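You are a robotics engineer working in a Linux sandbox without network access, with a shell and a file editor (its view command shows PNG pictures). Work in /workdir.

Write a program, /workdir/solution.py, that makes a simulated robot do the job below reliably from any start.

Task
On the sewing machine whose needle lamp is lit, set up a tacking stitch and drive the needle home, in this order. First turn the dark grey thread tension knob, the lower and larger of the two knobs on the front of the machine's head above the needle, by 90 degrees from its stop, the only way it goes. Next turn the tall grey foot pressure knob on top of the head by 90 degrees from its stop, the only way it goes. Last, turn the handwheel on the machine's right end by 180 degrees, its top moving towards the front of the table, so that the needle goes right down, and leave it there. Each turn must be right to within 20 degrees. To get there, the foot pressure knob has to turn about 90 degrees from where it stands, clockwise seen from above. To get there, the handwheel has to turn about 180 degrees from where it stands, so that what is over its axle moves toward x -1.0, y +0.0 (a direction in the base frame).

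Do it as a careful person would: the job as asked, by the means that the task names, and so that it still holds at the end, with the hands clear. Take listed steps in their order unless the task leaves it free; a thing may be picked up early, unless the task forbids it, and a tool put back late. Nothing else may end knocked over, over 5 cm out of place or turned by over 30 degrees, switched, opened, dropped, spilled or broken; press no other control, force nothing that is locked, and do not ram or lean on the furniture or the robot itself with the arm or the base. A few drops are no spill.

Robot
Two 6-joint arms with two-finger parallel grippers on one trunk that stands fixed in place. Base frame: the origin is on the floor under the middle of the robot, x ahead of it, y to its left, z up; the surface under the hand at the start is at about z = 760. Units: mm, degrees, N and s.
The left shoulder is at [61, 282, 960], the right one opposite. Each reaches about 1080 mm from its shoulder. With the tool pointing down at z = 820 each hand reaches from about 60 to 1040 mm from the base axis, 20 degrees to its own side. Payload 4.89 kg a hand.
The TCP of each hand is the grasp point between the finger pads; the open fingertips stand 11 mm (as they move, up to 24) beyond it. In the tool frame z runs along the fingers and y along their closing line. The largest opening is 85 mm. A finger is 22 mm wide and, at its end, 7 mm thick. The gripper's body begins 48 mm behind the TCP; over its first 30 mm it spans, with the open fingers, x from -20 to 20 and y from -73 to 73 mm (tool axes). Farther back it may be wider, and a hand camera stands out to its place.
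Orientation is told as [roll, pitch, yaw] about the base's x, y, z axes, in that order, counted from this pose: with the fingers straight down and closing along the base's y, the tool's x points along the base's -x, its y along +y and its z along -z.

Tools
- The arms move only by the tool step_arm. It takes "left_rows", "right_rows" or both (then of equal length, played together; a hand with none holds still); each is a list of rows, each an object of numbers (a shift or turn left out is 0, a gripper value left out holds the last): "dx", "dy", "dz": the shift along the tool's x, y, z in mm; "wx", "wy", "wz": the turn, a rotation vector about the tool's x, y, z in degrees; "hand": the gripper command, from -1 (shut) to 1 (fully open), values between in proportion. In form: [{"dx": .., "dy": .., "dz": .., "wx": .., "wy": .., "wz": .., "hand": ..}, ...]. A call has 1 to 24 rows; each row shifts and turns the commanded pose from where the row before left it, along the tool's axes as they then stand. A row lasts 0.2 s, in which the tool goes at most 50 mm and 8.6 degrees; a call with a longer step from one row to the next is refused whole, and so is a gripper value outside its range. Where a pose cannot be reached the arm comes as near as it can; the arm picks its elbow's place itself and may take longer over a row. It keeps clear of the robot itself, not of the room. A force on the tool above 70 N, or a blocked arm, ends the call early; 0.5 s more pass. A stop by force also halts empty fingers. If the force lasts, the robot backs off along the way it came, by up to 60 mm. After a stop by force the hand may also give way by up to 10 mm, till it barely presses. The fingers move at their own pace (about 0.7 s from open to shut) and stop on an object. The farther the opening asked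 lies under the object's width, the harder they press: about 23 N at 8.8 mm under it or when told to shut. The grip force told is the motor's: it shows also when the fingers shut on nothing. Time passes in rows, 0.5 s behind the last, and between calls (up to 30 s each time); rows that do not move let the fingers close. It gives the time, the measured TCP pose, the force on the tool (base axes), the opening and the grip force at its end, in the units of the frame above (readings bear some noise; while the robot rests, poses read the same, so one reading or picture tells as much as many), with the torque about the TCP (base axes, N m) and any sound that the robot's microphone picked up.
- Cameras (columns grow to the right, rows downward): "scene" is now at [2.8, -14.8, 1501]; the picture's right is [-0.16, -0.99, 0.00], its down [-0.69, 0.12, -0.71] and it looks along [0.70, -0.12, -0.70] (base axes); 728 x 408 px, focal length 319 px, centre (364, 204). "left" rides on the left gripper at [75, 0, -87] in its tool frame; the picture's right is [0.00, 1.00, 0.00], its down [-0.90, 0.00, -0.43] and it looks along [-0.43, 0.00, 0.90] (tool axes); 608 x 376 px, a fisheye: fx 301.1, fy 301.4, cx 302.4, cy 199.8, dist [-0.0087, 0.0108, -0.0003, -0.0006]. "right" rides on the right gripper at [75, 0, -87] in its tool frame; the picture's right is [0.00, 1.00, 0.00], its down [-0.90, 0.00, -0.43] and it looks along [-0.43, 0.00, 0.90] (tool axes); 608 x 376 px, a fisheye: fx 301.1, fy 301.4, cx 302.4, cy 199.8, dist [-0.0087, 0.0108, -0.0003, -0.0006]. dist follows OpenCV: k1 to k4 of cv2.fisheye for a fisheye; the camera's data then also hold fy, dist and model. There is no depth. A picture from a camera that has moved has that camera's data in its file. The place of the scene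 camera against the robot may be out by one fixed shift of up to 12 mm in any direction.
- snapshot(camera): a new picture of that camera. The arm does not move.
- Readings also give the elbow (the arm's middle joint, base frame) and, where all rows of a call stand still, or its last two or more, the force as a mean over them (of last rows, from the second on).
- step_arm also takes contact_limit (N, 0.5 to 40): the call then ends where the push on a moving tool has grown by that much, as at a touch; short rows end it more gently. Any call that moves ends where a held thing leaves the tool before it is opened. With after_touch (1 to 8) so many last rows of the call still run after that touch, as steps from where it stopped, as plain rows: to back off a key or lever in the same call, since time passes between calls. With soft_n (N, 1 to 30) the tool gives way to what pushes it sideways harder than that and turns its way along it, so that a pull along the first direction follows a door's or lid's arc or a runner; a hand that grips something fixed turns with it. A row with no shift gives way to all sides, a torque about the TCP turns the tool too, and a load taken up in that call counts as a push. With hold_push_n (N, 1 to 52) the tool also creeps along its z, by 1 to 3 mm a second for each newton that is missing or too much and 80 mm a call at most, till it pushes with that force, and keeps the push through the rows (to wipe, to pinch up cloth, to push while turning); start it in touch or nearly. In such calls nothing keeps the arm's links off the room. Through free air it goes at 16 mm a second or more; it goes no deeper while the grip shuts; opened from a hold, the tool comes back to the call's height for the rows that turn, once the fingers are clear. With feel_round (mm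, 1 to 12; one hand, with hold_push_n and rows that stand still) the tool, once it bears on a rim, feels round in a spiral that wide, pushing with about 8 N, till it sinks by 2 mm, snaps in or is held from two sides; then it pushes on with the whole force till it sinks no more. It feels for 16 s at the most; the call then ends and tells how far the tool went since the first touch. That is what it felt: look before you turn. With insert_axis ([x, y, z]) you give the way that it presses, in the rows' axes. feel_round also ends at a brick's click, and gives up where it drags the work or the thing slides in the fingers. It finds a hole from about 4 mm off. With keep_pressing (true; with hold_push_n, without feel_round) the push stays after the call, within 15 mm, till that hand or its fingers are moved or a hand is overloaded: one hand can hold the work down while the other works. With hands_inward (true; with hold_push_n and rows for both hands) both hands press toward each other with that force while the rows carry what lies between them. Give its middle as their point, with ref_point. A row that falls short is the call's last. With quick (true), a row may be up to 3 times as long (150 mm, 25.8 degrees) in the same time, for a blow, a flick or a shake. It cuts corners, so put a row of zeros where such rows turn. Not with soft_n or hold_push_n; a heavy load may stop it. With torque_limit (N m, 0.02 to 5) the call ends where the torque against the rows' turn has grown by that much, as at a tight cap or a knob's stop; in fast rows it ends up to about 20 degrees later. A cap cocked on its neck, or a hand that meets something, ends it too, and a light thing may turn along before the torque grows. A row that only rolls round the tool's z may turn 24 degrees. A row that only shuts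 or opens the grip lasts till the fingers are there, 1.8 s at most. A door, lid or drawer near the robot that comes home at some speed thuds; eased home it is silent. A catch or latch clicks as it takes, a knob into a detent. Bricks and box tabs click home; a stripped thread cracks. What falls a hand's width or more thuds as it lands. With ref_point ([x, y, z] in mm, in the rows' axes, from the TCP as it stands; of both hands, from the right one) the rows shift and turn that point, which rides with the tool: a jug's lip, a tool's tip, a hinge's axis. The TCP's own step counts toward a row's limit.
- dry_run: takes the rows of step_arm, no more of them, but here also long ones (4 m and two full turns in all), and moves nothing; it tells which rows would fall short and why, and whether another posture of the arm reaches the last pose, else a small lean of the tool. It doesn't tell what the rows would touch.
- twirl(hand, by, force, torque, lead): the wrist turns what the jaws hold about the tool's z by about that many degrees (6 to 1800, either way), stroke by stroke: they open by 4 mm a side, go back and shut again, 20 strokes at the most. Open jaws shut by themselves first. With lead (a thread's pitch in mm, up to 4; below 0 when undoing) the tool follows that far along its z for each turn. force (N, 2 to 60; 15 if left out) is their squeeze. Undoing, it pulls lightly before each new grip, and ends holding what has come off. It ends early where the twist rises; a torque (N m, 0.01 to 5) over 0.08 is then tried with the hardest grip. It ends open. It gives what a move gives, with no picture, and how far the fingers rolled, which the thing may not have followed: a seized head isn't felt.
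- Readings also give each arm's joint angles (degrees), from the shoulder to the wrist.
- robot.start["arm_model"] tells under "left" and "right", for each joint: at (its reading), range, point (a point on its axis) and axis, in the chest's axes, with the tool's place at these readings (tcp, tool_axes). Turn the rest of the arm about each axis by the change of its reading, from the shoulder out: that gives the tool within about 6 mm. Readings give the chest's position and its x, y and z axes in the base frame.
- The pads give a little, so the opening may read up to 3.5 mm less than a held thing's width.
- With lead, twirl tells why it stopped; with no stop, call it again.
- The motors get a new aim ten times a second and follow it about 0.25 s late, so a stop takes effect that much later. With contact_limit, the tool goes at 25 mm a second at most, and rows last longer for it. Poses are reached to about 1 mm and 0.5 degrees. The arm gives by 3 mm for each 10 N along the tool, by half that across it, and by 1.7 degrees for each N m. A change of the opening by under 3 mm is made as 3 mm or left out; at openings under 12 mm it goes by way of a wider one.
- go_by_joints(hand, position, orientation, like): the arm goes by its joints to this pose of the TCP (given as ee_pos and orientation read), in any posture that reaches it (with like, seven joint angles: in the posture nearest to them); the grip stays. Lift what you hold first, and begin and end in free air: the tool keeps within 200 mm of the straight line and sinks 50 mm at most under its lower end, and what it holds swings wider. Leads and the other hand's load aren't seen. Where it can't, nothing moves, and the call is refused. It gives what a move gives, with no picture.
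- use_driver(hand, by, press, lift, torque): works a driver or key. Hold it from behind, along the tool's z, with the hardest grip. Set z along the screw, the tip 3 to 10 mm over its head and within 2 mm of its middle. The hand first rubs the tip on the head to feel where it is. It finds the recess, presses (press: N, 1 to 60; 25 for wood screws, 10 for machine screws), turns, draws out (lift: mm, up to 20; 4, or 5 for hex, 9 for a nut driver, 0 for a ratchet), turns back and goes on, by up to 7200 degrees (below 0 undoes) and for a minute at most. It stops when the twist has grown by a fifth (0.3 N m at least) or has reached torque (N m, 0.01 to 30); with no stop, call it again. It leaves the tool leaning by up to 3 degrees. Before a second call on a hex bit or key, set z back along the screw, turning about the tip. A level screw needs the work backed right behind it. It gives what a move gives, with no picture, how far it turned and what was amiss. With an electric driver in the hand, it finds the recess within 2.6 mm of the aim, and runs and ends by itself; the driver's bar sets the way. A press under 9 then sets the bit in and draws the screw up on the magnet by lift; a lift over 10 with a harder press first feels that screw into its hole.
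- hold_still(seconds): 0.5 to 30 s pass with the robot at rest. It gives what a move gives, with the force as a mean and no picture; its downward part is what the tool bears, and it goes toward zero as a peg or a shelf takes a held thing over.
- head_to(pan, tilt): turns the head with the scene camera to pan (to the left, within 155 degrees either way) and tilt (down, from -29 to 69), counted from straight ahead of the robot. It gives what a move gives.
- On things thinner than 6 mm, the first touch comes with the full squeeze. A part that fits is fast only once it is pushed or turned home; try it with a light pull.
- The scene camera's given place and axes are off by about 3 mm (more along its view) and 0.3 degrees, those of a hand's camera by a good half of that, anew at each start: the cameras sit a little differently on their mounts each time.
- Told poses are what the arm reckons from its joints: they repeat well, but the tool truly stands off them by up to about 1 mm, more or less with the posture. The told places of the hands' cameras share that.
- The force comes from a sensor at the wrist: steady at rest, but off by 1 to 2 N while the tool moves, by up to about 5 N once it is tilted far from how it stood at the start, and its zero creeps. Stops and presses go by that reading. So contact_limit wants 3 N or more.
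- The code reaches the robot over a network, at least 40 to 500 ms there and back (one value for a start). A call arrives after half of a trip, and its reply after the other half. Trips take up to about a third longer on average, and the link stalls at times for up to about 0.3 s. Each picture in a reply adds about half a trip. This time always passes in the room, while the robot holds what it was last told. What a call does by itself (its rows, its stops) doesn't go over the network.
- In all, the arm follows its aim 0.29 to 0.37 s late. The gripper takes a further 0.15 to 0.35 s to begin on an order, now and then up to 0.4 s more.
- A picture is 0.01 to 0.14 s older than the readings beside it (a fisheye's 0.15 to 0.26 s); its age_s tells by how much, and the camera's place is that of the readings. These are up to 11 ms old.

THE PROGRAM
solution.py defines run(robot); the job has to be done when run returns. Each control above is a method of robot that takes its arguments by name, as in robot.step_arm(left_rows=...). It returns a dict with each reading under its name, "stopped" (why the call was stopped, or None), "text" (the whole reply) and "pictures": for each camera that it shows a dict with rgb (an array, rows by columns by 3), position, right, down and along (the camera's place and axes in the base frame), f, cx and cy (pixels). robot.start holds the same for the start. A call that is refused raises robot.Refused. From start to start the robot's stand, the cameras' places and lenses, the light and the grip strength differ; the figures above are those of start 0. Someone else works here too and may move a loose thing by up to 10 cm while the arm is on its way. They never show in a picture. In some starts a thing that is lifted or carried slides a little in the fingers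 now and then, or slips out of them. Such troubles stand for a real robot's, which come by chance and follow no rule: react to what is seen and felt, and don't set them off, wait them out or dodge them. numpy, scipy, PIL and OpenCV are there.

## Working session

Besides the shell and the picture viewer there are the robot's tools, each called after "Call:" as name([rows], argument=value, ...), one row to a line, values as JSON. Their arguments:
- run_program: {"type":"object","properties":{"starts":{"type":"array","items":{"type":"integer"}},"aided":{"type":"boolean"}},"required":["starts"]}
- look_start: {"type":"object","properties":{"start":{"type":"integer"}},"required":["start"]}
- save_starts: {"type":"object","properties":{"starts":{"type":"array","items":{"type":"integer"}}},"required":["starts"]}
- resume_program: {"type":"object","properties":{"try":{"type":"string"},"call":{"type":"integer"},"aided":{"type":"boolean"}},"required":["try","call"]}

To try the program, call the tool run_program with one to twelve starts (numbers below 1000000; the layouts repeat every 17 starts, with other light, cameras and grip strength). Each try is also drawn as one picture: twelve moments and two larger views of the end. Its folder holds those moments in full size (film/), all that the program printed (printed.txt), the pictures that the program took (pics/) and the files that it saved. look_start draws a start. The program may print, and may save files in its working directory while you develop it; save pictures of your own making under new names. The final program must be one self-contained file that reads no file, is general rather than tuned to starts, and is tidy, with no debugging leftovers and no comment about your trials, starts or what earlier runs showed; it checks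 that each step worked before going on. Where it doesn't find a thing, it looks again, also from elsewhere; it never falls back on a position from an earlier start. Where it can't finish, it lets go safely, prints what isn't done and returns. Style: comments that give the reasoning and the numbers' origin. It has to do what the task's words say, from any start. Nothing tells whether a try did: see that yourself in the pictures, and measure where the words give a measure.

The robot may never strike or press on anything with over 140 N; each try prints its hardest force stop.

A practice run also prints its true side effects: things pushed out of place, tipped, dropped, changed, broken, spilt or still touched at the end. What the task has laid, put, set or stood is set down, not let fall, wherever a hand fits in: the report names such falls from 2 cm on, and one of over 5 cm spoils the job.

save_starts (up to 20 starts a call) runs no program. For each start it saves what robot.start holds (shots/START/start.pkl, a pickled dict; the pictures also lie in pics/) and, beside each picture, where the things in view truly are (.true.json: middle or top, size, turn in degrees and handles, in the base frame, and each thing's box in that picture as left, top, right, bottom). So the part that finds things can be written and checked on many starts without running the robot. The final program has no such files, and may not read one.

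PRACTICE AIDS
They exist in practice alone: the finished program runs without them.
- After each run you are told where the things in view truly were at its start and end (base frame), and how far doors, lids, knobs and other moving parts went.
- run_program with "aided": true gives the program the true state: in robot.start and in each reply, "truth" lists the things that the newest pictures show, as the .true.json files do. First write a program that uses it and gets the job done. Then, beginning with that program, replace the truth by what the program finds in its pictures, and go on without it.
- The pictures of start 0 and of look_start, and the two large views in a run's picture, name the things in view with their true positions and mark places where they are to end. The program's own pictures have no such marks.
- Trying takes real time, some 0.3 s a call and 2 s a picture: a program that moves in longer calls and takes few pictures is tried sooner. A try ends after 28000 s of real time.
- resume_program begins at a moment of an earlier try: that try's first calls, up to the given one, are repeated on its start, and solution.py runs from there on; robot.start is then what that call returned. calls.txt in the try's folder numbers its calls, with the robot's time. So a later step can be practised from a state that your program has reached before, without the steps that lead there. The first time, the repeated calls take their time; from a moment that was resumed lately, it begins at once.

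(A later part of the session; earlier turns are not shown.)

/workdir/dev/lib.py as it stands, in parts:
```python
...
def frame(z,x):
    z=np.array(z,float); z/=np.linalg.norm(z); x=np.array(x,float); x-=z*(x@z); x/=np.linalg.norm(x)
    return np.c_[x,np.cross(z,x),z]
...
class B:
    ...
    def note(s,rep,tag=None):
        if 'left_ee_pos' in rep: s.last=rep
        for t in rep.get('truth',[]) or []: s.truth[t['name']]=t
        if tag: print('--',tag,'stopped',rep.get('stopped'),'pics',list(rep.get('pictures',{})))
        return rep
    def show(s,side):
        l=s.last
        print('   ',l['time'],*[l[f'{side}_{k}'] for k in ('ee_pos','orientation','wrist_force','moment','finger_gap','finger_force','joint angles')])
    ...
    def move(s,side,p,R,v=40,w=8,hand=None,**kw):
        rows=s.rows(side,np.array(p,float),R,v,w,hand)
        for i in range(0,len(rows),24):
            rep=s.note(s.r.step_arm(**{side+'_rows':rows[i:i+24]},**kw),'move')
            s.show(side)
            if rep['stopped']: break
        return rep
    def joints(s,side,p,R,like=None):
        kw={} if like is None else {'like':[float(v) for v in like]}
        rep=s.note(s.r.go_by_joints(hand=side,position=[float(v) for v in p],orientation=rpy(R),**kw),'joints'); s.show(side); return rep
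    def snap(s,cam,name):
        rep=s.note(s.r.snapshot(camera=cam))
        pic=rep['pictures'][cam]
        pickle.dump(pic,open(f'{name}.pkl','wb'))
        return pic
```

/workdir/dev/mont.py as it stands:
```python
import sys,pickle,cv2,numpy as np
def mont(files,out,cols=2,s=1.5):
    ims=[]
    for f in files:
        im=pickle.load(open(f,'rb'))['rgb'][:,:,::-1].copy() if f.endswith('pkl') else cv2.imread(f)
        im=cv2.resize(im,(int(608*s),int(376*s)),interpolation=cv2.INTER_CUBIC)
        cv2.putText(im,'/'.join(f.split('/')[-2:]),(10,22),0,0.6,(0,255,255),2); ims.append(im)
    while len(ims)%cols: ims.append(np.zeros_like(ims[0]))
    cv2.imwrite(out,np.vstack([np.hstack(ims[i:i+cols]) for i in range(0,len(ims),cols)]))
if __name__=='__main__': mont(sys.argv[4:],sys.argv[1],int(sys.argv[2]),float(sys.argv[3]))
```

```bash
cd /workdir; cut -c1-170 runs/004_start0/printed.txt | grep -v '^-- move stopped None' | grep -v '^ *\[\]$' | head -125
```

```text
-- joints stopped None pics []
    4.5 [498.0, 252.9, 1045.1] [-0.3, 51.4, 179.8] [-0.1, -1.8, 0.8] [0.12, 0.11, 0.19] 85.1 0.0 [7.4, -6.2, 0.0, 112.3, -22.7, -95.9, 4.5]
    6.4 [558.3, 252.8, 865.0] [5.3, 89.7, -174.6] [-0.8, -2.4, 0.4] [-0.08, 0.1, 0.32] 85.1 0.1 [7.2, 24.7, 0.0, 140.8, 75.3, -97.3, 0.1]
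    8.3 [607.4, 252.7, 844.6] [90.2, 44.8, -89.8] [-1.4, -2.0, 0.5] [-0.09, 0.12, 0.26] 40.0 0.0 [6.1, 31.3, 0.0, 133.9, 75.4, -96.1, 45.1]
   NOW thread tension knob 0.0
    10.4 [636.8, 252.7, 845.3] [90.1, 44.9, -89.9] [-1.4, -2.1, 0.2] [-0.07, 0.07, 0.29] 40.0 0.0 [5.6, 32.6, 0.0, 129.5, 72.3, -95.6, 45.1]
-- shut stopped None pics []
    11.9 [636.6, 253.5, 844.5] [90.0, 44.9, -89.9] [-0.4, 0.7, 0.3] [-0.07, 0.38, 0.59] 23.7 22.6 [5.6, 32.6, 0.0, 129.5, 72.2, -95.7, 45.1]
       ["left joints allow a turn about the tool's z of: [220.0, -130.0]"]
-- still stopped None pics []
    13.3 [636.4, 253.5, 844.5] [90.0, 44.9, -89.9] [-2.6, 0.0, 0.5] [-0.07, -0.13, 0.12] 23.7 22.4 [5.6, 32.6, 0.0, 129.5, 72.2, -95.7, 45.1]
       ["left joints allow a turn about the tool's z of: [220.0, -130.0]"]
   NOW thread tension knob 0.0
-- turn stopped None pics []
    15.4 [636.3, 253.5, 844.5] [90.0, 74.9, -90.0] [-2.7, 2.1, -0.1] [-0.09, 0.03, 0.08] 23.7 23.2 [5.4, 32.6, 0.0, 129.6, 72.3, -95.4, 15.1]
       ["left joints allow a turn about the tool's z of: [190.0, -160.0]"]
   NOW thread tension knob 30.0
-- turn stopped None pics []
    17.4 [636.3, 253.4, 844.6] [-89.3, 74.9, 90.8] [-3.5, -1.9, 0.2] [-0.08, 0.21, 0.11] 23.7 23.0 [5.5, 32.5, 0.0, 129.6, 71.9, -95.6, -15.0]
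       ["left joints allow a turn about the tool's z of: [160.0, -190.0]"]
   NOW thread tension knob 60.1
-- turn stopped None pics []
    19.6 [636.2, 253.3, 844.5] [-89.9, 44.8, 90.1] [-3.9, -1.7, -0.2] [-0.09, 0.05, 0.5] 23.7 22.7 [5.5, 32.6, 0.0, 129.6, 72.1, -95.5, -45.1]
       ["left joints allow a turn about the tool's z of: [130.0, -220.0]"]
   NOW thread tension knob 90.1
-- open stopped None pics []
    21.0 [637.2, 253.3, 845.7] [-89.9, 44.8, 90.1] [-1.1, -2.2, -0.2] [-0.07, 0.0, 0.29] 40.3 0.0 [5.5, 32.5, 0.0, 129.5, 71.9, -95.5, -45.2]
       ["left joints allow a turn about the tool's z of: [130.0, -220.0]"]
-- back stopped None pics []
    22.2 [607.6, 253.2, 845.2] [-89.9, 44.8, 90.0] [-0.5, -2.4, 0.1] [-0.06, 0.05, 0.32] 40.3 0.1 [6.0, 31.1, 0.0, 133.9, 74.9, -96.0, -45.2]
       ["left joints allow a turn about the tool's z of: [130.0, -220.0]"]
   NOW thread tension knob 90.2
    24.2 [556.8, 252.7, 865.0] [148.8, 89.8, -31.2] [-0.9, -2.2, -0.3] [-0.06, 0.01, 0.3] 40.3 0.1 [7.2, 25.1, 0.0, 141.1, 76.5, -97.3, 0.1]
    26.0 [497.8, 253.6, 1045.5] [-0.2, 51.6, 179.5] [-0.2, -1.3, -0.2] [0.08, 0.0, 0.14] 40.3 0.1 [7.0, -6.4, 0.0, 112.5, -22.6, -95.3, 4.0]
-- joints stopped None pics []
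    30.5 [536.5, 288.2, 1176.2] [0.0, 0.0, -0.2] [-0.2, 0.1, -0.1] [-0.02, -0.03, 0.01] 40.3 0.0 [-0.3, -2.0, 0.0, 87.1, 85.1, 90.0, -0.5]
    32.5 [735.9, 288.0, 1085.5] [-0.1, 0.0, 45.1] [-0.4, -0.1, -0.1] [0.0, -0.08, 0.0] 40.3 0.1 [-0.2, 25.6, 0.0, 66.7, 92.3, 89.9, 44.9]
   NOW foot pressure knob 0.0
    35.5 [735.6, 288.4, 1033.2] [-0.2, -0.1, 45.0] [0.1, 0.0, 1.1] [0.01, 0.02, 0.01] 40.3 0.0 [-0.2, 26.3, 0.0, 73.5, 99.9, 89.9, 44.8]
-- shut stopped None pics []
    37.0 [736.0, 288.0, 1033.3] [0.2, 0.2, 45.0] [2.0, -1.9, 0.3] [0.17, 0.05, 0.02] 17.3 22.8 [-0.2, 26.6, 0.0, 72.8, 99.1, 90.0, 44.8]
       ["left joints allow a turn about the tool's z of: [220.0, -130.0]"]
-- still stopped None pics []
    38.4 [736.0, 288.1, 1033.2] [0.2, 0.2, 45.0] [0.7, -1.3, 1.3] [-0.09, -0.02, 0.0] 17.3 22.9 [-0.2, 26.6, 0.0, 72.9, 99.2, 89.9, 44.8]
       ["left joints allow a turn about the tool's z of: [220.0, -130.0]"]
-- turn stopped None pics []
    40.3 [735.9, 288.0, 1033.2] [-0.1, -0.1, 15.3] [3.0, -3.9, 0.9] [-0.18, 0.0, 0.03] 17.3 22.6 [-0.2, 26.3, 0.0, 73.3, 99.8, 89.9, 15.1]
       ["left joints allow a turn about the tool's z of: [190.0, -160.0]"]
   NOW foot pressure knob 29.7
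-- turn stopped None pics []
    42.4 [736.0, 287.6, 1033.1] [-0.1, 0.0, -14.8] [3.1, -3.6, 0.6] [-0.28, -0.1, 0.03] 17.3 23.2 [-0.2, 26.4, 0.0, 73.2, 99.6, 89.9, -15.0]
       ["left joints allow a turn about the tool's z of: [160.0, -190.0]"]
   NOW foot pressure knob 59.8
-- turn stopped None pics []
    44.4 [735.9, 287.6, 1033.1] [-0.1, -0.3, -44.9] [3.0, -3.9, 0.5] [0.02, -0.14, 0.02] 17.3 22.8 [-0.2, 26.3, 0.0, 73.4, 99.8, 89.7, -45.1]
       ["left joints allow a turn about the tool's z of: [130.0, -220.0]"]
   NOW foot pressure knob 89.9
-- open stopped None pics []
    46.2 [735.9, 287.5, 1033.1] [-0.1, -0.3, -44.9] [0.0, 0.1, 0.5] [-0.02, -0.02, 0.02] 40.0 0.1 [-0.2, 26.3, 0.0, 73.3, 99.8, 89.7, -45.1]
       ["left joints allow a turn about the tool's z of: [130.0, -220.0]"]
-- back stopped None pics []
    47.8 [735.5, 288.6, 1093.0] [-0.1, -0.3, -44.9] [-0.4, -0.1, -0.9] [0.01, -0.06, -0.02] 40.0 0.1 [-0.3, 25.4, 0.0, 65.9, 91.5, 89.7, -45.2]
       ["left joints allow a turn about the tool's z of: [130.0, -220.0]"]
   NOW foot pressure knob 89.9
    50.0 [536.1, 287.9, 1176.7] [0.4, 0.1, -0.2] [0.2, 0.1, 0.2] [-0.02, 0.03, 0.0] 40.0 0.1 [0.0, -1.9, 0.0, 86.8, 84.9, 90.4, -0.2]
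-- joints stopped None pics []
    52.2 [614.9, -304.0, 1129.9] [-54.0, 89.9, -144.0] [1.7, -0.3, 2.5] [-0.45, -0.12, 0.25] 85.1 0.0 [-26.4, 24.8, 0.0, 82.4, 17.4, 26.4, 0.4]
    54.1 [715.3, -283.6, 930.4] [-162.8, 89.9, 107.1] [2.4, -0.2, 2.5] [-0.42, -0.13, 0.31] 0.0 18.3 [-20.8, 48.7, 0.0, 73.7, 32.1, 20.7, -0.3]
    55.5 [715.2, -189.7, 910.2] [172.9, 90.0, 82.9] [2.4, -0.4, 2.4] [-0.41, -0.11, 0.31] 0.0 18.5 [-12.8, 49.4, 0.0, 76.0, 34.9, 12.8, -0.5]
PROBE 0
-- move stopped stopped in row 10 (right hand): the force on the tool changed by as much as was asked; the commanded pose now lies on the row's line, as far along as the 
    58.0 [715.0, -177.6, 910.2] [-163.9, 90.0, 106.0] [1.7, -0.5, 2.3] [-0.42, -0.15, 0.23] 0.0 12.8 [-11.8, 49.3, 0.0, 76.2, 35.1, 11.7, -0.3]
    58.9 [714.8, -190.0, 909.7] [-164.6, 90.0, 105.3] [1.7, 0.1, 2.1] [-0.37, -0.11, 0.24] 0.0 18.2 [-12.9, 49.3, 0.0, 76.2, 35.2, 12.8, -0.3]
    59.9 [740.3, -189.2, 909.7] [-111.9, 90.0, 158.6] [1.7, 0.2, 2.2] [-0.41, -0.14, 0.2] 0.0 19.5 [-12.3, 52.6, 0.0, 69.6, 32.1, 12.8, -0.1]
PROBE 25
-- move stopped stopped in row 9 (right hand): the force on the tool changed by as much as was asked; the commanded pose now lies on the row's line, as far along as the t
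    62.2 [739.4, -177.6, 909.7] [-161.7, 90.0, 108.3] [1.5, -0.8, 2.0] [-0.36, -0.15, 0.23] 0.0 13.8 [-11.3, 52.2, 0.0, 70.3, 32.2, 11.3, -0.3]
    63.2 [740.5, -189.9, 909.5] [-156.7, 90.0, 113.2] [1.9, -0.4, 2.5] [-0.45, -0.15, 0.26] 0.0 18.8 [-12.4, 52.4, 0.0, 70.1, 32.1, 12.3, -0.3]
    64.1 [754.6, -190.0, 910.5] [-145.7, 90.0, 124.3] [1.5, 0.0, 2.6] [-0.44, -0.14, 0.19] 0.0 18.1 [-12.1, 54.1, 0.0, 66.4, 30.3, 12.1, -0.2]
PROBE 40
-- move stopped stopped in row 10 (right hand): the force on the tool changed by as much as was asked; the commanded pose now lies on the row's line, as far along as the 
    66.6 [755.0, -177.4, 910.3] [-162.3, 90.0, 107.6] [2.3, -1.4, 1.5] [-0.32, -0.12, 0.3] 0.0 18.1 [-11.1, 54.1, 0.0, 66.4, 30.1, 11.0, -0.3]
    67.6 [754.9, -190.0, 910.4] [-163.4, 90.0, 106.8] [1.5, 0.2, 2.4] [-0.43, -0.13, 0.19] 0.0 18.6 [-12.1, 54.3, 0.0, 66.0, 30.0, 12.4, -0.3]
    68.5 [760.1, -189.5, 910.5] [173.8, 90.0, 83.7] [1.1, -0.2, 2.0] [-0.4, -0.13, 0.15] 0.0 18.3 [-12.0, 54.8, 0.0, 65.0, 29.4, 11.9, -0.3]
PROBE 45
-- move stopped stopped in row 9 (right hand): the force on the tool changed by as much as was asked; the commanded pose now lies on the row's line, as far along as the t
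    70.9 [760.2, -177.3, 910.4] [171.3, 90.0, 81.2] [1.9, -1.1, 2.4] [-0.42, -0.16, 0.25] 0.0 18.3 [-11.0, 54.8, 0.0, 65.0, 29.5, 10.9, -0.4]
    71.8 [760.1, -189.7, 909.2] [175.6, 90.0, 85.5] [2.3, 0.4, 1.9] [-0.35, -0.14, 0.31] 0.0 18.8 [-12.0, 54.9, 0.0, 65.0, 29.6, 11.9, -0.4]
    72.8 [762.4, -190.1, 910.6] [-159.0, 90.0, 111.3] [1.9, -0.2, 2.1] [-0.38, -0.14, 0.27] 0.0 18.1 [-11.9, 55.4, 0.0, 63.9, 28.9, 12.3, -0.3]
PROBE 48
-- move stopped stopped in row 10 (right hand): the force on the tool changed by as much as was asked; the commanded pose now lies on the row's line, as far along as the 
    75.3 [762.6, -177.1, 910.4] [175.7, 90.0, 86.1] [2.1, -2.1, 1.9] [-0.34, -0.14, 0.26] 0.0 18.9 [-10.9, 55.4, 0.0, 63.7, 28.8, 11.3, -0.4]
    76.3 [763.4, -189.8, 910.3] [178.5, 90.0, 88.4] [1.5, 0.3, 1.9] [-0.35, -0.1, 0.2] 0.0 18.6 [-11.9, 55.2, 0.0, 64.1, 29.0, 11.8, -0.4]
    77.2 [765.5, -190.3, 909.3] [-178.9, 90.0, 91.1] [1.6, 0.2, 1.8] [-0.34, -0.11, 0.23] 0.0 18.7 [-11.9, 55.6, 0.0, 63.6, 28.8, 11.9, -0.4]
PROBE 51
-- move stopped stopped in row 12 (right hand): the force on the tool changed by as much as was asked; the commanded pose now lies on the row's line, as far along as the 
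    80.2 [765.9, -171.8, 909.5] [175.8, 90.0, 85.8] [2.1, -2.1, 2.1] [-0.38, -0.13, 0.29] 0.0 18.3 [-10.4, 55.6, 0.0, 63.4, 28.6, 10.4, -0.5]
    81.2 [766.1, -190.3, 910.2] [176.9, 90.0, 86.7] [2.5, 0.7, 2.9] [-0.49, -0.15, 0.34] 0.0 18.6 [-11.9, 55.6, 0.0, 63.4, 28.7, 11.8, -0.3]
    82.1 [769.0, -189.8, 909.5] [177.8, 90.0, 87.8] [1.5, 0.4, 2.8] [-0.47, -0.15, 0.17] 0.0 18.8 [-11.8, 56.0, 0.0, 62.6, 28.3, 11.8, -0.4]
PROBE 54
-- move stopped stopped in row 13 (right hand): the force on the tool changed by as much as was asked; the commanded pose now lies on the row's line, as far along as the 
    85.3 [769.7, -169.1, 909.9] [175.7, 90.0, 85.6] [3.0, 0.1, 2.7] [-0.4, -0.13, 0.06] 0.0 18.8 [-10.2, 56.1, 0.0, 62.4, 28.1, 10.1, -0.5]
    86.2 [767.8, -190.2, 909.8] [-178.0, 90.0, 91.9] [2.5, -0.5, 2.6] [-0.45, -0.13, 0.33] 0.0 18.5 [-11.9, 55.9, 0.0, 62.9, 28.4, 11.8, -0.4]
    87.2 [772.4, -190.1, 911.0] [174.3, 90.0, 84.7] [1.3, -0.9, 1.9] [-0.34, -0.14, 0.16] 0.0 18.4 [-11.8, 56.7, 0.0, 61.1, 27.5, 12.2, -0.3]
PROBE 57
-- move stopped stopped in row 19 (right hand): the force on the tool changed by as much as was asked; the commanded pose now lies on the row's line, as far along as the 
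    91.5 [773.4, -158.7, 910.5] [-174.0, 90.0, 95.9] [2.7, -0.2, 1.7] [-0.31, -0.14, 0.29] 0.0 18.2 [-9.3, 56.7, 0.0, 61.3, 27.4, 9.2, -0.5]
    92.5 [770.9, -190.6, 910.2] [175.0, 90.0, 84.9] [1.0, 0.5, 2.1] [-0.38, -0.13, 0.13] 0.0 18.8 [-11.9, 56.3, 0.0, 62.0, 27.9, 11.8, -0.4]
    93.4 [774.7, -190.5, 910.0] [-176.8, 90.0, 93.1] [1.3, -0.5, 1.9] [-0.36, -0.12, 0.18] 0.0 18.8 [-11.8, 56.8, 0.0, 61.0, 27.5, 11.8, -0.3]
PROBE 60
-- move stopped stopped in row 21 (right hand): the force on the tool changed by as much as was asked; the commanded pose now lies on the row's line, as far along as the 
    98.3 [775.1, -154.0, 909.9] [176.4, 90.0, 86.3] [1.7, -1.6, 2.1] [-0.38, -0.14, 0.23] 0.0 18.7 [-8.9, 56.9, 0.0, 60.7, 27.3, 8.8, -0.4]
    99.3 [775.0, -190.4, 910.0] [169.1, 90.0, 79.3] [1.3, 0.2, 1.8] [-0.36, -0.11, 0.17] 0.0 18.7 [-11.8, 57.0, 0.0, 60.7, 27.3, 11.9, -0.4]
   NOW handwheel 0.0
```

```bash
cd /workdir; cat dev/lib.py > solution.py; cat >> solution.py <<'E'
def g(mm): return mm/42.5-1
def run(robot):
    b=B(robot)
    W=np.array(b.truth['handwheel']['pivot'])+[0,-14,0]
    def step(side,rows,tag,**kw):
        rep=b.note(robot.step_arm(**{side+'_rows':rows},**kw),tag); b.show(side)
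        extra=[l for l in rep['text'].split('\n') if not l.startswith(('left_','right_','chest','head','time','right joints'))]
        if extra: print('      ',extra)
        return rep
    def now(cam,name,tag):
        b.snap(cam,tag); print('   NOW',name,b.truth[name]['now'])
    T=np.array(b.truth['thread tension knob']['pivot'])+[-12,0,0]
    b.joints('left',T+[-150,0,200],frame([1,0,-0.8],[0,0,1]),like=[5,10,0,130,100,-95,0])
    b.move('left',T+[-70,40,0],frame([1,0,0],[0,1,0.2])); b.snap('left','needle0')
    b.joints('right',W+[-100,-150,220],frame([0,1,0],[0,0,1]),like=[-9,30,0,76,20,10,0])
    Rw=frame([0,1,0],[1,0,0])
    b.move('right',W+[0,-100,20],frame([0,1,0],[0,0,1]))
    face=W[0]>700
    b.move('right',W+[0,-40,0],Rw,hand=g(62) if face else 1)
    now('right','handwheel','w0')
    b.move('right',W+[0,0,0],Rw,v=2,contact_limit=4)
    if not face:
        step('right',[{}]*3,'press',hold_push_n=10)
        step('right',[{'hand':-1}],'shut')
    step('right',[{}]*3,'press',hold_push_n=15,keep_pressing=True)
    now('right','handwheel','w1')
    for k in range(6):
        step('right',[{'wz':-5}]*6,'turn',hold_push_n=15,keep_pressing=True); now('right','handwheel',f'w2{k}')
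        if k==2: b.snap('left','needle1')
    if not face: step('right',[{'hand':1}],'open')
    step('right',[{'dz':-5}]*8,'back'); now('right','handwheel','w3')
    b.snap('left','needle2')
    robot.hold_still(seconds=10); now('right','handwheel','w4')
E
```

```text
(no output)
```

Call:
run_program(starts=[0,1], aided=true)

```text
start 0: the program ran to its end; ended at 46 s after 28 calls; force stops 0; side effects: none; picture: runs/005_start0/film.png
truly, at the start (base frame, mm): thread tension knob middle [656.0, 253.0, 845.0], turned to 0.0 degrees (shut 0.0, open 180.0); foot pressure knob middle [736.0, 288.0, 997.0], turned to 0.0 degrees (shut 0.0, open 180.0); handwheel middle [715.0, -142.0, 910.0], turned to 0.0 degrees (shut 0.0, open 360.0); pre-tension knob middle [661.0, 214.0, 948.0], turned to 90.0 degrees (shut 0.0, open 180.0); power switch middle [651.0, -58.0, 936.0], turned to 14.0 degrees (shut -14.0, open 14.0); needle lamp button middle [652.0, -24.0, 936.0], slid to -0.0 (shut 0.0, open 3.0); sew button middle [651.0, 5.0, 936.0], slid to -0.0 (shut 0.0, open 3.0); bobbin winder latch middle [719.0, -31.0, 993.0], turned to 0.0 degrees (shut 0.0, open 26.0)
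truly, at the end (base frame, mm): thread tension knob middle [656.0, 253.0, 845.0], turned to 0.0 degrees (shut 0.0, open 180.0); foot pressure knob middle [736.0, 288.0, 997.0], turned to 0.0 degrees (shut 0.0, open 180.0); handwheel middle [715.0, -142.0, 910.0], turned to 179.5 degrees (shut 0.0, open 360.0); feather trim middle [631.0, 281.0, 762.0], its own corners [[506.0, 266.0, 761.0], [751.0, 269.0, 763.0], [747.0, 298.0, 762.0], [508.0, 296.0, 761.0]], 100% lying open; take-up lever middle [684.0, 279.0, 919.0], turned to 34.2 degrees (shut -35.0, open 55.0); power switch middle [651.0, -58.0, 936.0], turned to 14.0 degrees (shut -14.0, open 14.0); needle bar middle [722.0, 283.0, 795.0], slid to 30.6 (shut -1.0, open 32.0); pre-tension knob middle [661.0, 214.0, 948.0], turned to 90.0 degrees (shut 0.0, open 180.0); empty bobbin middle [794.0, -186.0, 768.0], turned -90.0 degrees; bobbin slide plate middle [708.0, 342.0, 761.0], slid to 0.0 (shut 0.0, open 56.0); presser foot middle [734.0, 284.0, 792.0], slid to -0.0 (shut 0.0, open 10.0); empty bobbin middle [794.0, -220.0, 768.0], turned -90.0 degrees; stitch length dial middle [653.0, -30.0, 858.0], turned to 0.0 degrees (shut -90.0, open 90.0); bobbin winder latch middle [719.0, -31.0, 993.0], turned to 0.0 degrees (shut 0.0, open 26.0); bobbin tray middle [810.0, -220.0, 767.0], turned -90.0 degrees; reverse lever middle [631.0, -50.0, 816.0], turned to -0.0 degrees (shut 0.0, open 24.0)
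truly, parts that move: thread tension knob turns from 0 (shut) to 180 (open) degrees: 0 at the start, 0 to 0 on the way, 0 at the end; foot pressure knob turns from 0 (shut) to 180 (open) degrees: 0 at the start, 0 to 0 on the way, 0 at the end; handwheel turns from 0 (shut) to 360 (open) degrees: 0 at the start, -0.3 to 179.5 on the way, 179.5 at the end; pre-tension knob turns from 0 (shut) to 180 (open) degrees: 90 at the start, 90 to 90 on the way, 90 at the end; power switch turns from -14 (shut) to 14 (open) degrees: 14 at the start, 14 to 14 on the way, 14 at the end; needle lamp button slides from 0 (shut) to 3 (open) mm: -0 at the start, -0 to -0 on the way, -0 at the end; sew button slides from 0 (shut) to 3 (open) mm: -0 at the start, -0 to -0 on the way, -0 at the end; bobbin winder latch turns from 0 (shut) to 26 (open) degrees: 0 at the start, 0 to 0 on the way, 0 at the end
6, 26.4, 0.5]
-- move stopped None pics []
    11.7 [715.5, -252.9, 930.3] [154.5, 89.7, 64.6] [2.0, -0.2, 2.3] [-0.42, -0.15, 0.26] 85.1 0.1 [-18.2, 48.6, 0.0, 74.2, 31.8, 18.4, -1.0]
-- move stopped None pics []
    14.9 [715.2, -194.6, 909.8] [-90.2, -0.1, -179.9] [1.0, -1.2, 2.6] [-0.46, -0.16, 0.14] 62.1 0.1 [-13.2, 49.6, 0.0, 75.7, 34.5, 13.3, 89.3]
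   NOW handwheel 0.0
-- move stopped stopped in row 15 (right hand): the force on the tool changed by as much as was asked; the commanded pose now lies on the row's line, as far along as the tool got pics []
    18.5 [715.2, -172.1, 909.3] [-89.8, -0.1, -179.9] [2.8, -1.3, 1.9] [-0.31, -0.12, 0.35] 62.4 0.7 [-11.3, 49.0, 0.0, 76.6, 36.9, 11.4, 91.3]
-- press stopped None pics []
    20.7 [715.3, -171.6, 910.1] [-89.9, -0.1, 180.0] [0.4, -16.3, 2.2] [-0.42, -0.14, 0.38] 61.6 5.0 [-11.2, 49.1, 0.0, 76.4, 36.1, 11.2, 90.7]
   NOW handwheel -0.3
-- turn stopped None pics []
    23.0 [715.2, -171.7, 910.4] [-89.9, 29.8, 179.9] [1.1, -14.7, 4.4] [-0.21, -0.07, 0.42] 61.1 4.3 [-11.3, 49.0, 0.0, 76.5, 36.2, 11.1, 60.9]
   NOW handwheel 29.7
-- turn stopped None pics []
    25.0 [715.1, -171.5, 910.5] [-89.8, 59.8, -180.0] [2.3, -16.4, 5.3] [-0.2, -0.07, 0.32] 61.6 5.1 [-11.2, 49.0, 0.0, 76.5, 36.1, 11.1, 30.8]
   NOW handwheel 59.6
-- turn stopped None pics []
    27.2 [715.1, -171.5, 910.6] [-67.8, 89.9, -157.9] [0.0, -16.1, 3.9] [-0.21, -0.12, 0.4] 61.6 4.3 [-11.2, 49.1, 0.0, 76.3, 35.9, 11.2, 0.6]
   NOW handwheel 89.6
-- turn stopped None pics []
    29.4 [715.2, -171.9, 910.9] [89.9, 60.3, 0.0] [0.0, -14.8, 5.4] [-0.4, -0.08, 0.36] 61.1 4.6 [-11.2, 49.1, 0.0, 76.2, 35.8, 11.3, -29.2]
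   NOW handwheel 119.5
-- turn stopped None pics []
    31.4 [714.8, -171.9, 910.7] [90.0, 30.3, 0.0] [-0.7, -14.3, 4.3] [-0.32, -0.08, 0.25] 61.1 4.1 [-11.2, 49.2, 0.0, 76.2, 35.3, 11.2, -59.8]
   NOW handwheel 149.5
-- turn stopped None pics []
    33.5 [714.6, -172.0, 910.3] [90.2, 0.3, -0.1] [0.2, -14.4, 4.4] [-0.25, -0.11, 0.4] 61.1 4.2 [-11.3, 49.4, 0.0, 76.1, 34.7, 11.2, -90.4]
   NOW handwheel 179.5
-- back stopped stopped in row 4 (right hand): the held thing left the tool; the commanded pose is now the measured one pics []
    35.0 [714.6, -184.0, 909.9] [89.8, 0.0, 0.0] [1.8, -0.4, 2.1] [-0.38, -0.14, 0.25] 61.6 0.2 [-12.3, 49.0, 0.0, 76.6, 36.4, 12.4, -89.2]
       ['stopped in row 4 (right hand): the held thing left the tool; the commanded pose is now the measured one']
   NOW handwheel 179.5
   NOW handwheel 179.5

start 1: the program ran to its end; ended at 54 s after 31 calls; force stops 0; side effects: none; picture: runs/005_start1/film.png
truly, at the start (base frame, mm): thread tension knob middle [556.0, 253.0, 845.0], turned to 0.0 degrees (shut 0.0, open 180.0); foot pressure knob middle [636.0, 288.0, 997.0], turned to 0.0 degrees (shut 0.0, open 180.0); handwheel middle [615.0, -142.0, 910.0], turned to 0.0 degrees (shut 0.0, open 360.0); bobbin winder latch middle [619.0, -30.0, 993.0], turned to 0.0 degrees (shut 0.0, open 26.0); pre-tension knob middle [561.0, 214.0, 948.0], turned to 90.0 degrees (shut 0.0, open 180.0); winder spindle middle [615.0, 0.0, 985.0], turned to 0.0 degrees (shut 0.0, open 360.0); power switch middle [551.0, -58.0, 936.0], turned to 14.0 degrees (shut -14.0, open 14.0); sew button middle [551.0, 5.0, 936.0], slid to -0.0 (shut 0.0, open 3.0)
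truly, at the end (base frame, mm): thread tension knob middle [556.0, 253.0, 845.0], turned to 0.0 degrees (shut 0.0, open 180.0); foot pressure knob middle [636.0, 288.0, 997.0], turned to 0.0 degrees (shut 0.0, open 180.0); handwheel middle [615.0, -142.0, 910.0], turned to 154.1 degrees (shut 0.0, open 360.0); pre-tension knob middle [561.0, 214.0, 948.0], turned to 90.0 degrees (shut 0.0, open 180.0); take-up lever middle [583.0, 279.0, 921.0], turned to 25.2 degrees (shut -35.0, open 55.0); empty bobbin middle [694.0, -220.0, 768.0], turned -90.0 degrees; empty bobbin middle [694.0, -186.0, 768.0], turned -90.0 degrees; power switch middle [551.0, -58.0, 936.0], turned to 14.0 degrees (shut -14.0, open 14.0); bobbin tray middle [710.0, -220.0, 767.0], turned -90.0 degrees; feather trim middle [531.0, 281.0, 762.0], its own corners [[406.0, 266.0, 761.0], [651.0, 269.0, 763.0], [647.0, 298.0, 762.0], [408.0, 296.0, 761.0]], 100% lying open; stitch length dial middle [553.0, -30.0, 858.0], turned to 0.0 degrees (shut -90.0, open 90.0); bobbin winder latch middle [619.0, -30.0, 993.0], turned to 0.0 degrees (shut 0.0, open 26.0); needle lamp button middle [552.0, -24.0, 936.0], slid to -0.0 (shut 0.0, open 3.0); feather trim middle [538.0, -320.0, 761.0], its own corners [[520.0, -191.0, 761.0], [520.0, -449.0, 761.0], [550.0, -451.0, 761.0], [550.0, -189.0, 761.0]], 100% lying open; reverse lever middle [531.0, -50.0, 816.0], turned to -0.0 degrees (shut 0.0, open 24.0); winder spindle middle [615.0, 0.0, 985.0], turned to 0.0 degrees (shut 0.0, open 360.0)
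truly, parts that move: thread tension knob turns from 0 (shut) to 180 (open) degrees: 0 at the start, 0 to 0 on the way, 0 at the end; foot pressure knob turns from 0 (shut) to 180 (open) degrees: 0 at the start, 0 to 0 on the way, 0 at the end; handwheel turns from 0 (shut) to 360 (open) degrees: 0 at the start, -0.1 to 154.1 on the way, 154.1 at the end; bobbin winder latch turns from 0 (shut) to 26 (open) degrees: 0 at the start, 0 to 0 on the way, 0 at the end; pre-tension knob turns from 0 (shut) to 180 (open) degrees: 90 at the start, 90 to 90 on the way, 90 at the end; winder spindle turns from 0 (shut) to 360 (open) degrees: 0 at the start, 0 to 0 on the way, 0 at the end; power switch turns from -14 (shut) to 14 (open) degrees: 14 at the start, 14 to 14 on the way, 14 at the end; sew button slides from 0 (shut) to 3 (open) mm: -0 at the start, -0 to -0 on the way, -0 at the end
0.0 [-15.5, 38.8, 0.0, 97.1, 46.0, 15.6, 90.0]
   NOW handwheel 0.0
-- move stopped stopped in row 18 (right hand): the force on the tool changed by as much as was asked; the commanded pose now lies on the row's line, as far along as the tool got pics []
    18.9 [615.4, -163.0, 910.6] [-90.0, 0.1, -180.0] [-1.1, -2.1, -3.0] [0.45, -0.08, -0.16] 85.6 0.4 [-12.4, 38.8, 0.0, 97.0, 45.8, 12.4, 89.8]
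-- press stopped None pics []
    20.3 [615.4, -163.0, 910.6] [-90.0, 0.1, -180.0] [-2.6, -9.0, -3.9] [0.44, -0.03, -0.13] 85.6 0.7 [-12.4, 38.8, 0.0, 97.0, 45.8, 12.4, 89.9]
-- shut stopped None pics []
    22.7 [615.8, -171.7, 910.3] [-90.0, 0.0, 179.9] [-2.8, -33.2, -3.5] [0.37, -0.03, 0.08] 62.9 21.2 [-13.2, 38.7, 0.0, 97.1, 45.9, 13.2, 90.0]
-- press stopped None pics []
    25.4 [616.0, -177.8, 912.2] [-90.0, 0.0, 179.9] [-3.1, -24.3, 2.0] [0.42, -0.1, -0.23] 7.1 10.9 [-13.9, 38.5, 0.0, 97.1, 45.8, 13.8, 90.2]
   NOW handwheel 0.2
-- turn stopped None pics []
    27.5 [615.5, -177.4, 911.7] [-90.0, 29.8, 179.9] [-2.0, -16.1, 0.6] [0.47, -0.02, -0.13] 0.0 4.2 [-13.9, 38.5, 0.0, 97.2, 46.0, 13.8, 60.5]
   NOW handwheel 28.0
-- turn stopped None pics []
    29.7 [615.4, -177.5, 911.2] [-89.8, 59.5, 179.9] [-2.1, -16.0, 0.3] [0.47, -0.05, -0.12] 0.0 4.2 [-13.9, 38.4, 0.0, 97.5, 46.4, 13.6, 31.0]
   NOW handwheel 52.3
-- turn stopped None pics []
    31.9 [615.4, -177.5, 911.0] [-102.7, 89.8, 167.0] [-2.2, -16.1, 0.5] [0.47, -0.02, -0.17] 0.0 4.2 [-13.9, 38.5, 0.0, 97.3, 45.8, 13.6, 0.1]
   NOW handwheel 78.0
-- turn stopped None pics []
    34.2 [615.2, -177.5, 910.9] [90.3, 60.3, 0.0] [-2.0, -16.2, 0.6] [0.49, -0.02, -0.18] 0.0 4.5 [-13.9, 38.7, 0.0, 97.2, 45.4, 13.6, -30.2]
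   NOW handwheel 104.6
-- turn stopped None pics []
    36.4 [615.2, -177.5, 911.1] [89.9, 30.2, -0.2] [-1.1, -13.8, 0.2] [0.55, -0.02, -0.08] 0.0 3.8 [-13.9, 38.5, 0.0, 97.4, 46.2, 13.7, -59.5]
   NOW handwheel 131.2
-- turn stopped None pics []
    38.5 [615.3, -177.3, 910.5] [89.9, 0.4, 0.0] [-5.0, -14.1, -3.3] [0.34, -0.03, -0.2] 0.0 4.1 [-13.9, 38.6, 0.0, 97.2, 46.1, 13.9, -89.3]
   NOW handwheel 154.1
-- open stopped None pics []
    40.5 [615.1, -172.0, 910.4] [89.9, -0.1, 0.0] [-1.5, -1.6, -3.3] [0.38, -0.09, -0.17] 85.2 0.2 [-13.3, 38.5, 0.0, 97.3, 46.5, 13.3, -89.5]
-- back stopped None pics []
    42.9 [615.2, -212.1, 910.6] [89.9, -0.1, 0.0] [-1.6, -1.0, -3.5] [0.39, -0.07, -0.19] 85.2 0.0 [-17.4, 38.7, 0.0, 97.1, 46.2, 17.4, -89.7]
   NOW handwheel 154.1
   NOW handwheel 154.1
```

```bash
cd /workdir/runs; python3 ../dev/mont.py /tmp/a.png 3 1.1 005_start0/{needle0,needle1,needle2,w0,w21,w3}.pkl 004_start0/{t0,t21,t3,f0,f21,f3}.pkl
```

```text
(no output)
```

View /tmp/a.png

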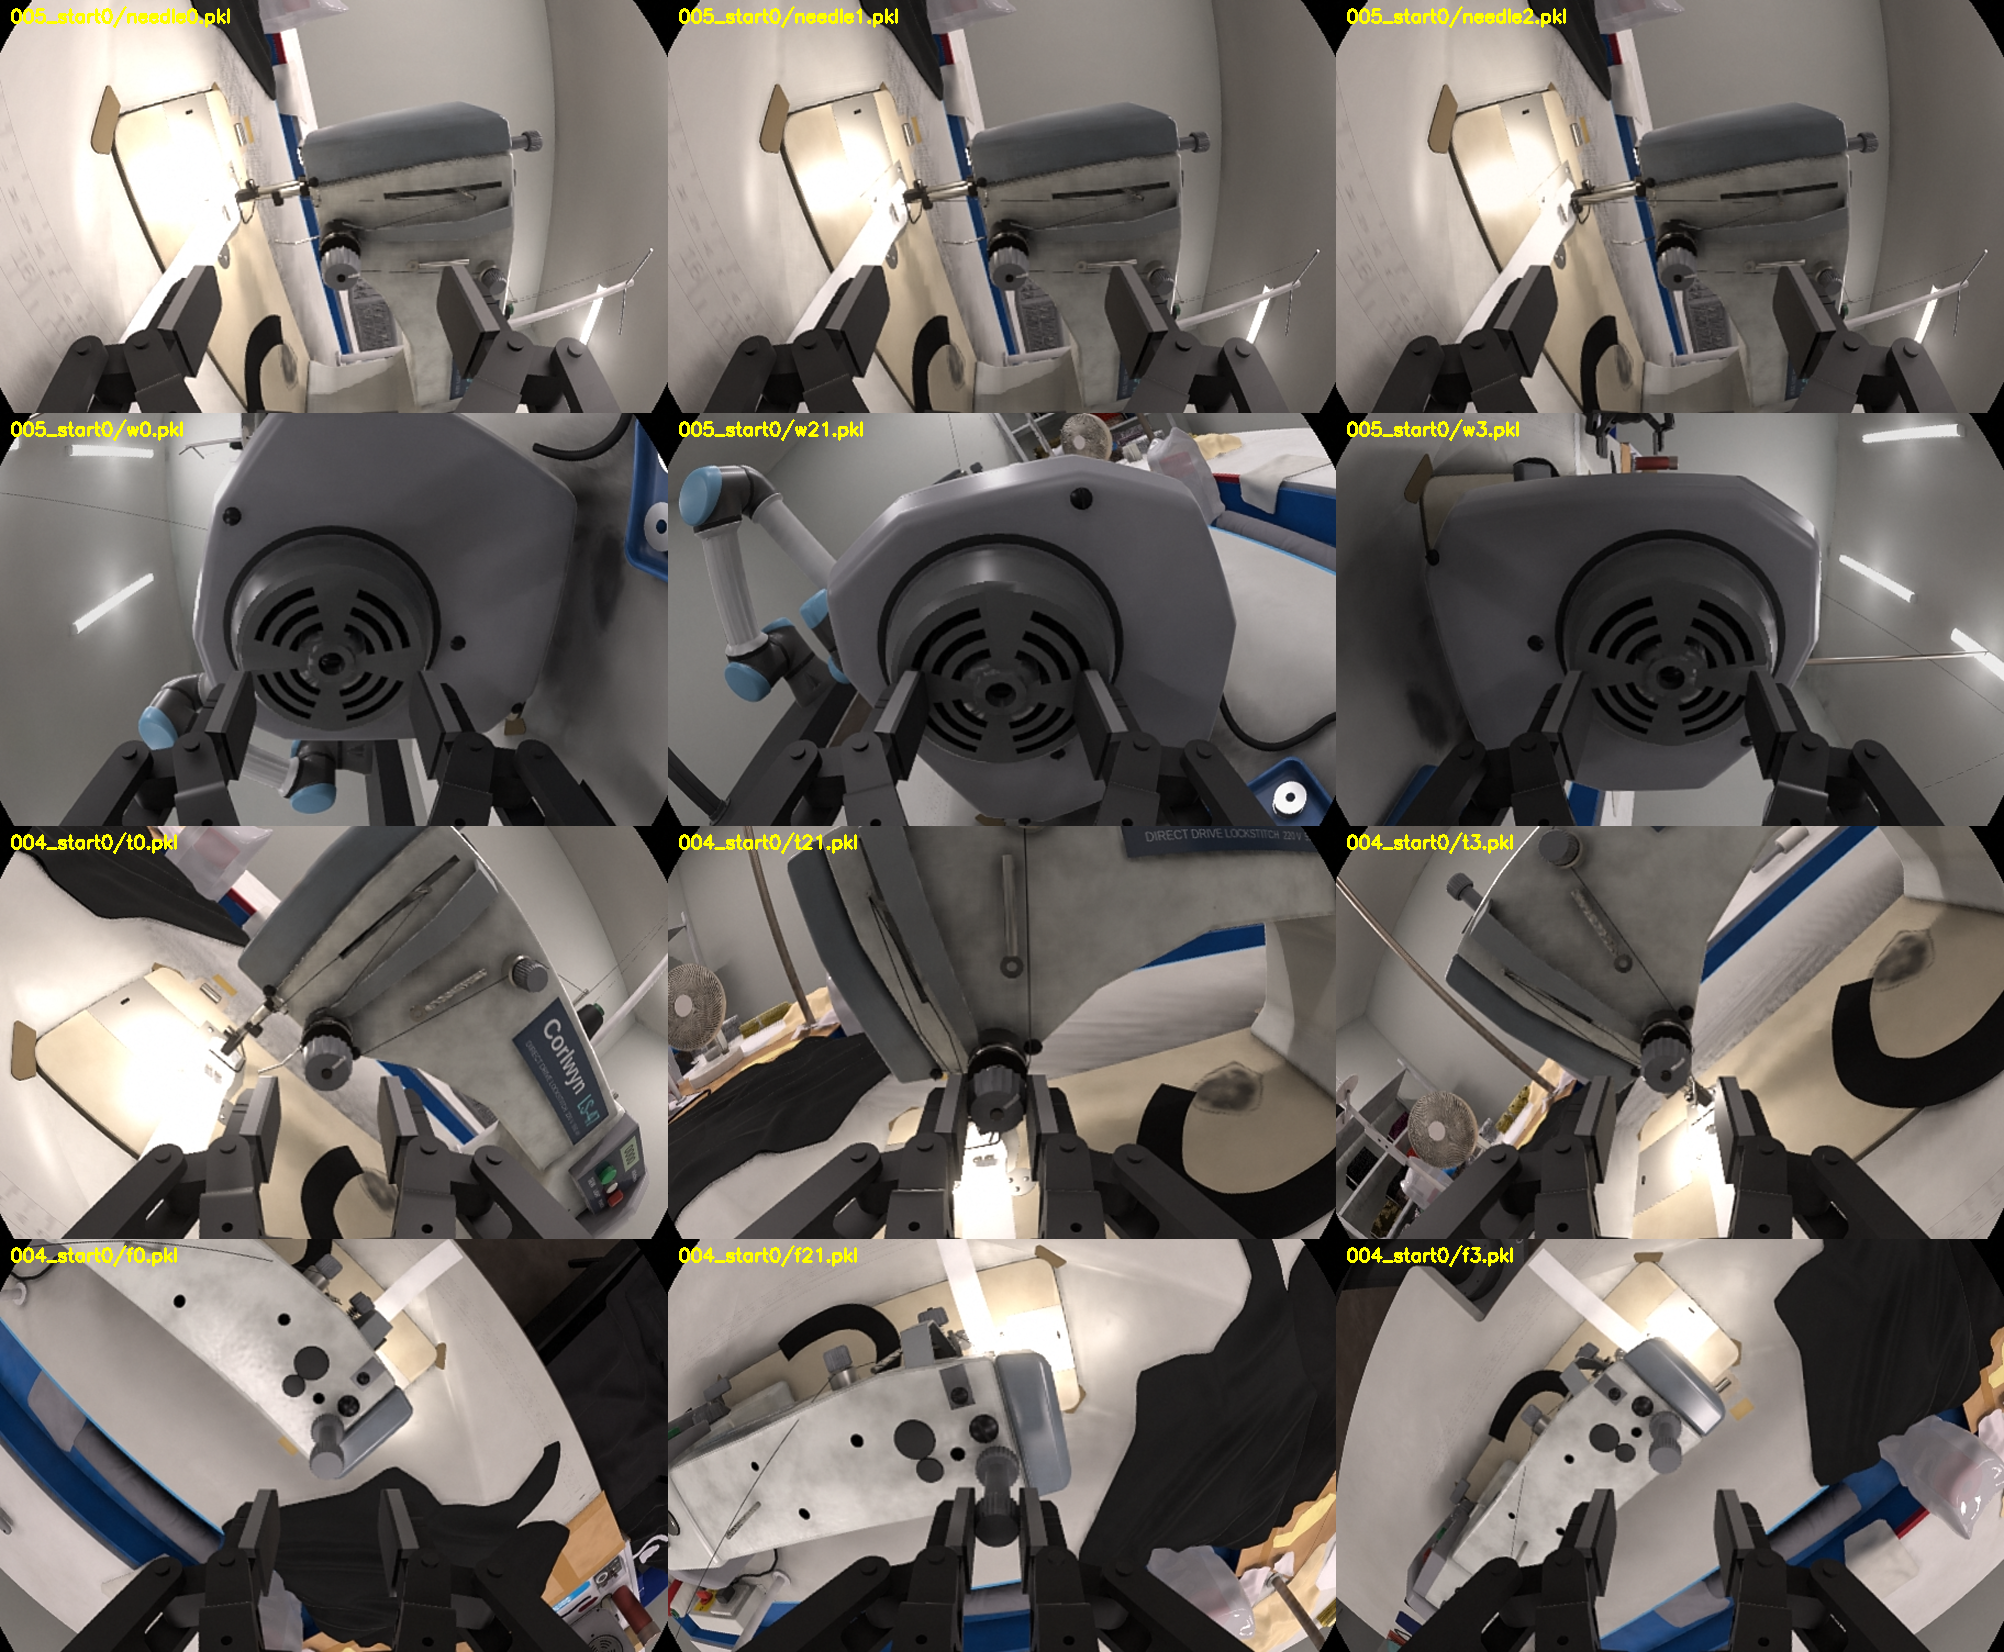

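```bash
cd /workdir; cat dev/lib.py > solution.py; cat >> solution.py <<'E'
def run(robot):
    b=B(robot)
    T=np.array(b.truth['thread tension knob']['pivot'])+[-12,0,0]
    def pitched(d,yaw=0): 
        return Rot.from_euler('z',yaw,degrees=True).as_matrix()@frame([np.cos(np.radians(d)),0,-np.sin(np.radians(d))],[0,0,1])
    b.joints('left',T+[-180,-20,330],pitched(30),like=[5,-10,0,100,-30,-95,0]); b.snap('left','s0')
    b.move('left',T+[-130,-30,150],pitched(25)); b.snap('left','s1')
    b.move('left',T+[-130,-190,150],pitched(25)); b.snap('left','s2')
    b.move('left',T+[-70,-270,60],pitched(0)); b.snap('left','p1')
    b.move('left',T+[-70,-200,60],pitched(0)); b.snap('left','p2')
    b.move('left',T+[-60,-120,60],pitched(0)); b.snap('left','p3')
    b.move('left',T+[-60,-40,60],pitched(0)); b.snap('left','p4')
    b.move('left',T+[-60,0,0],pitched(0)); b.snap('left','p5')
E
```

```text
(no output)
```

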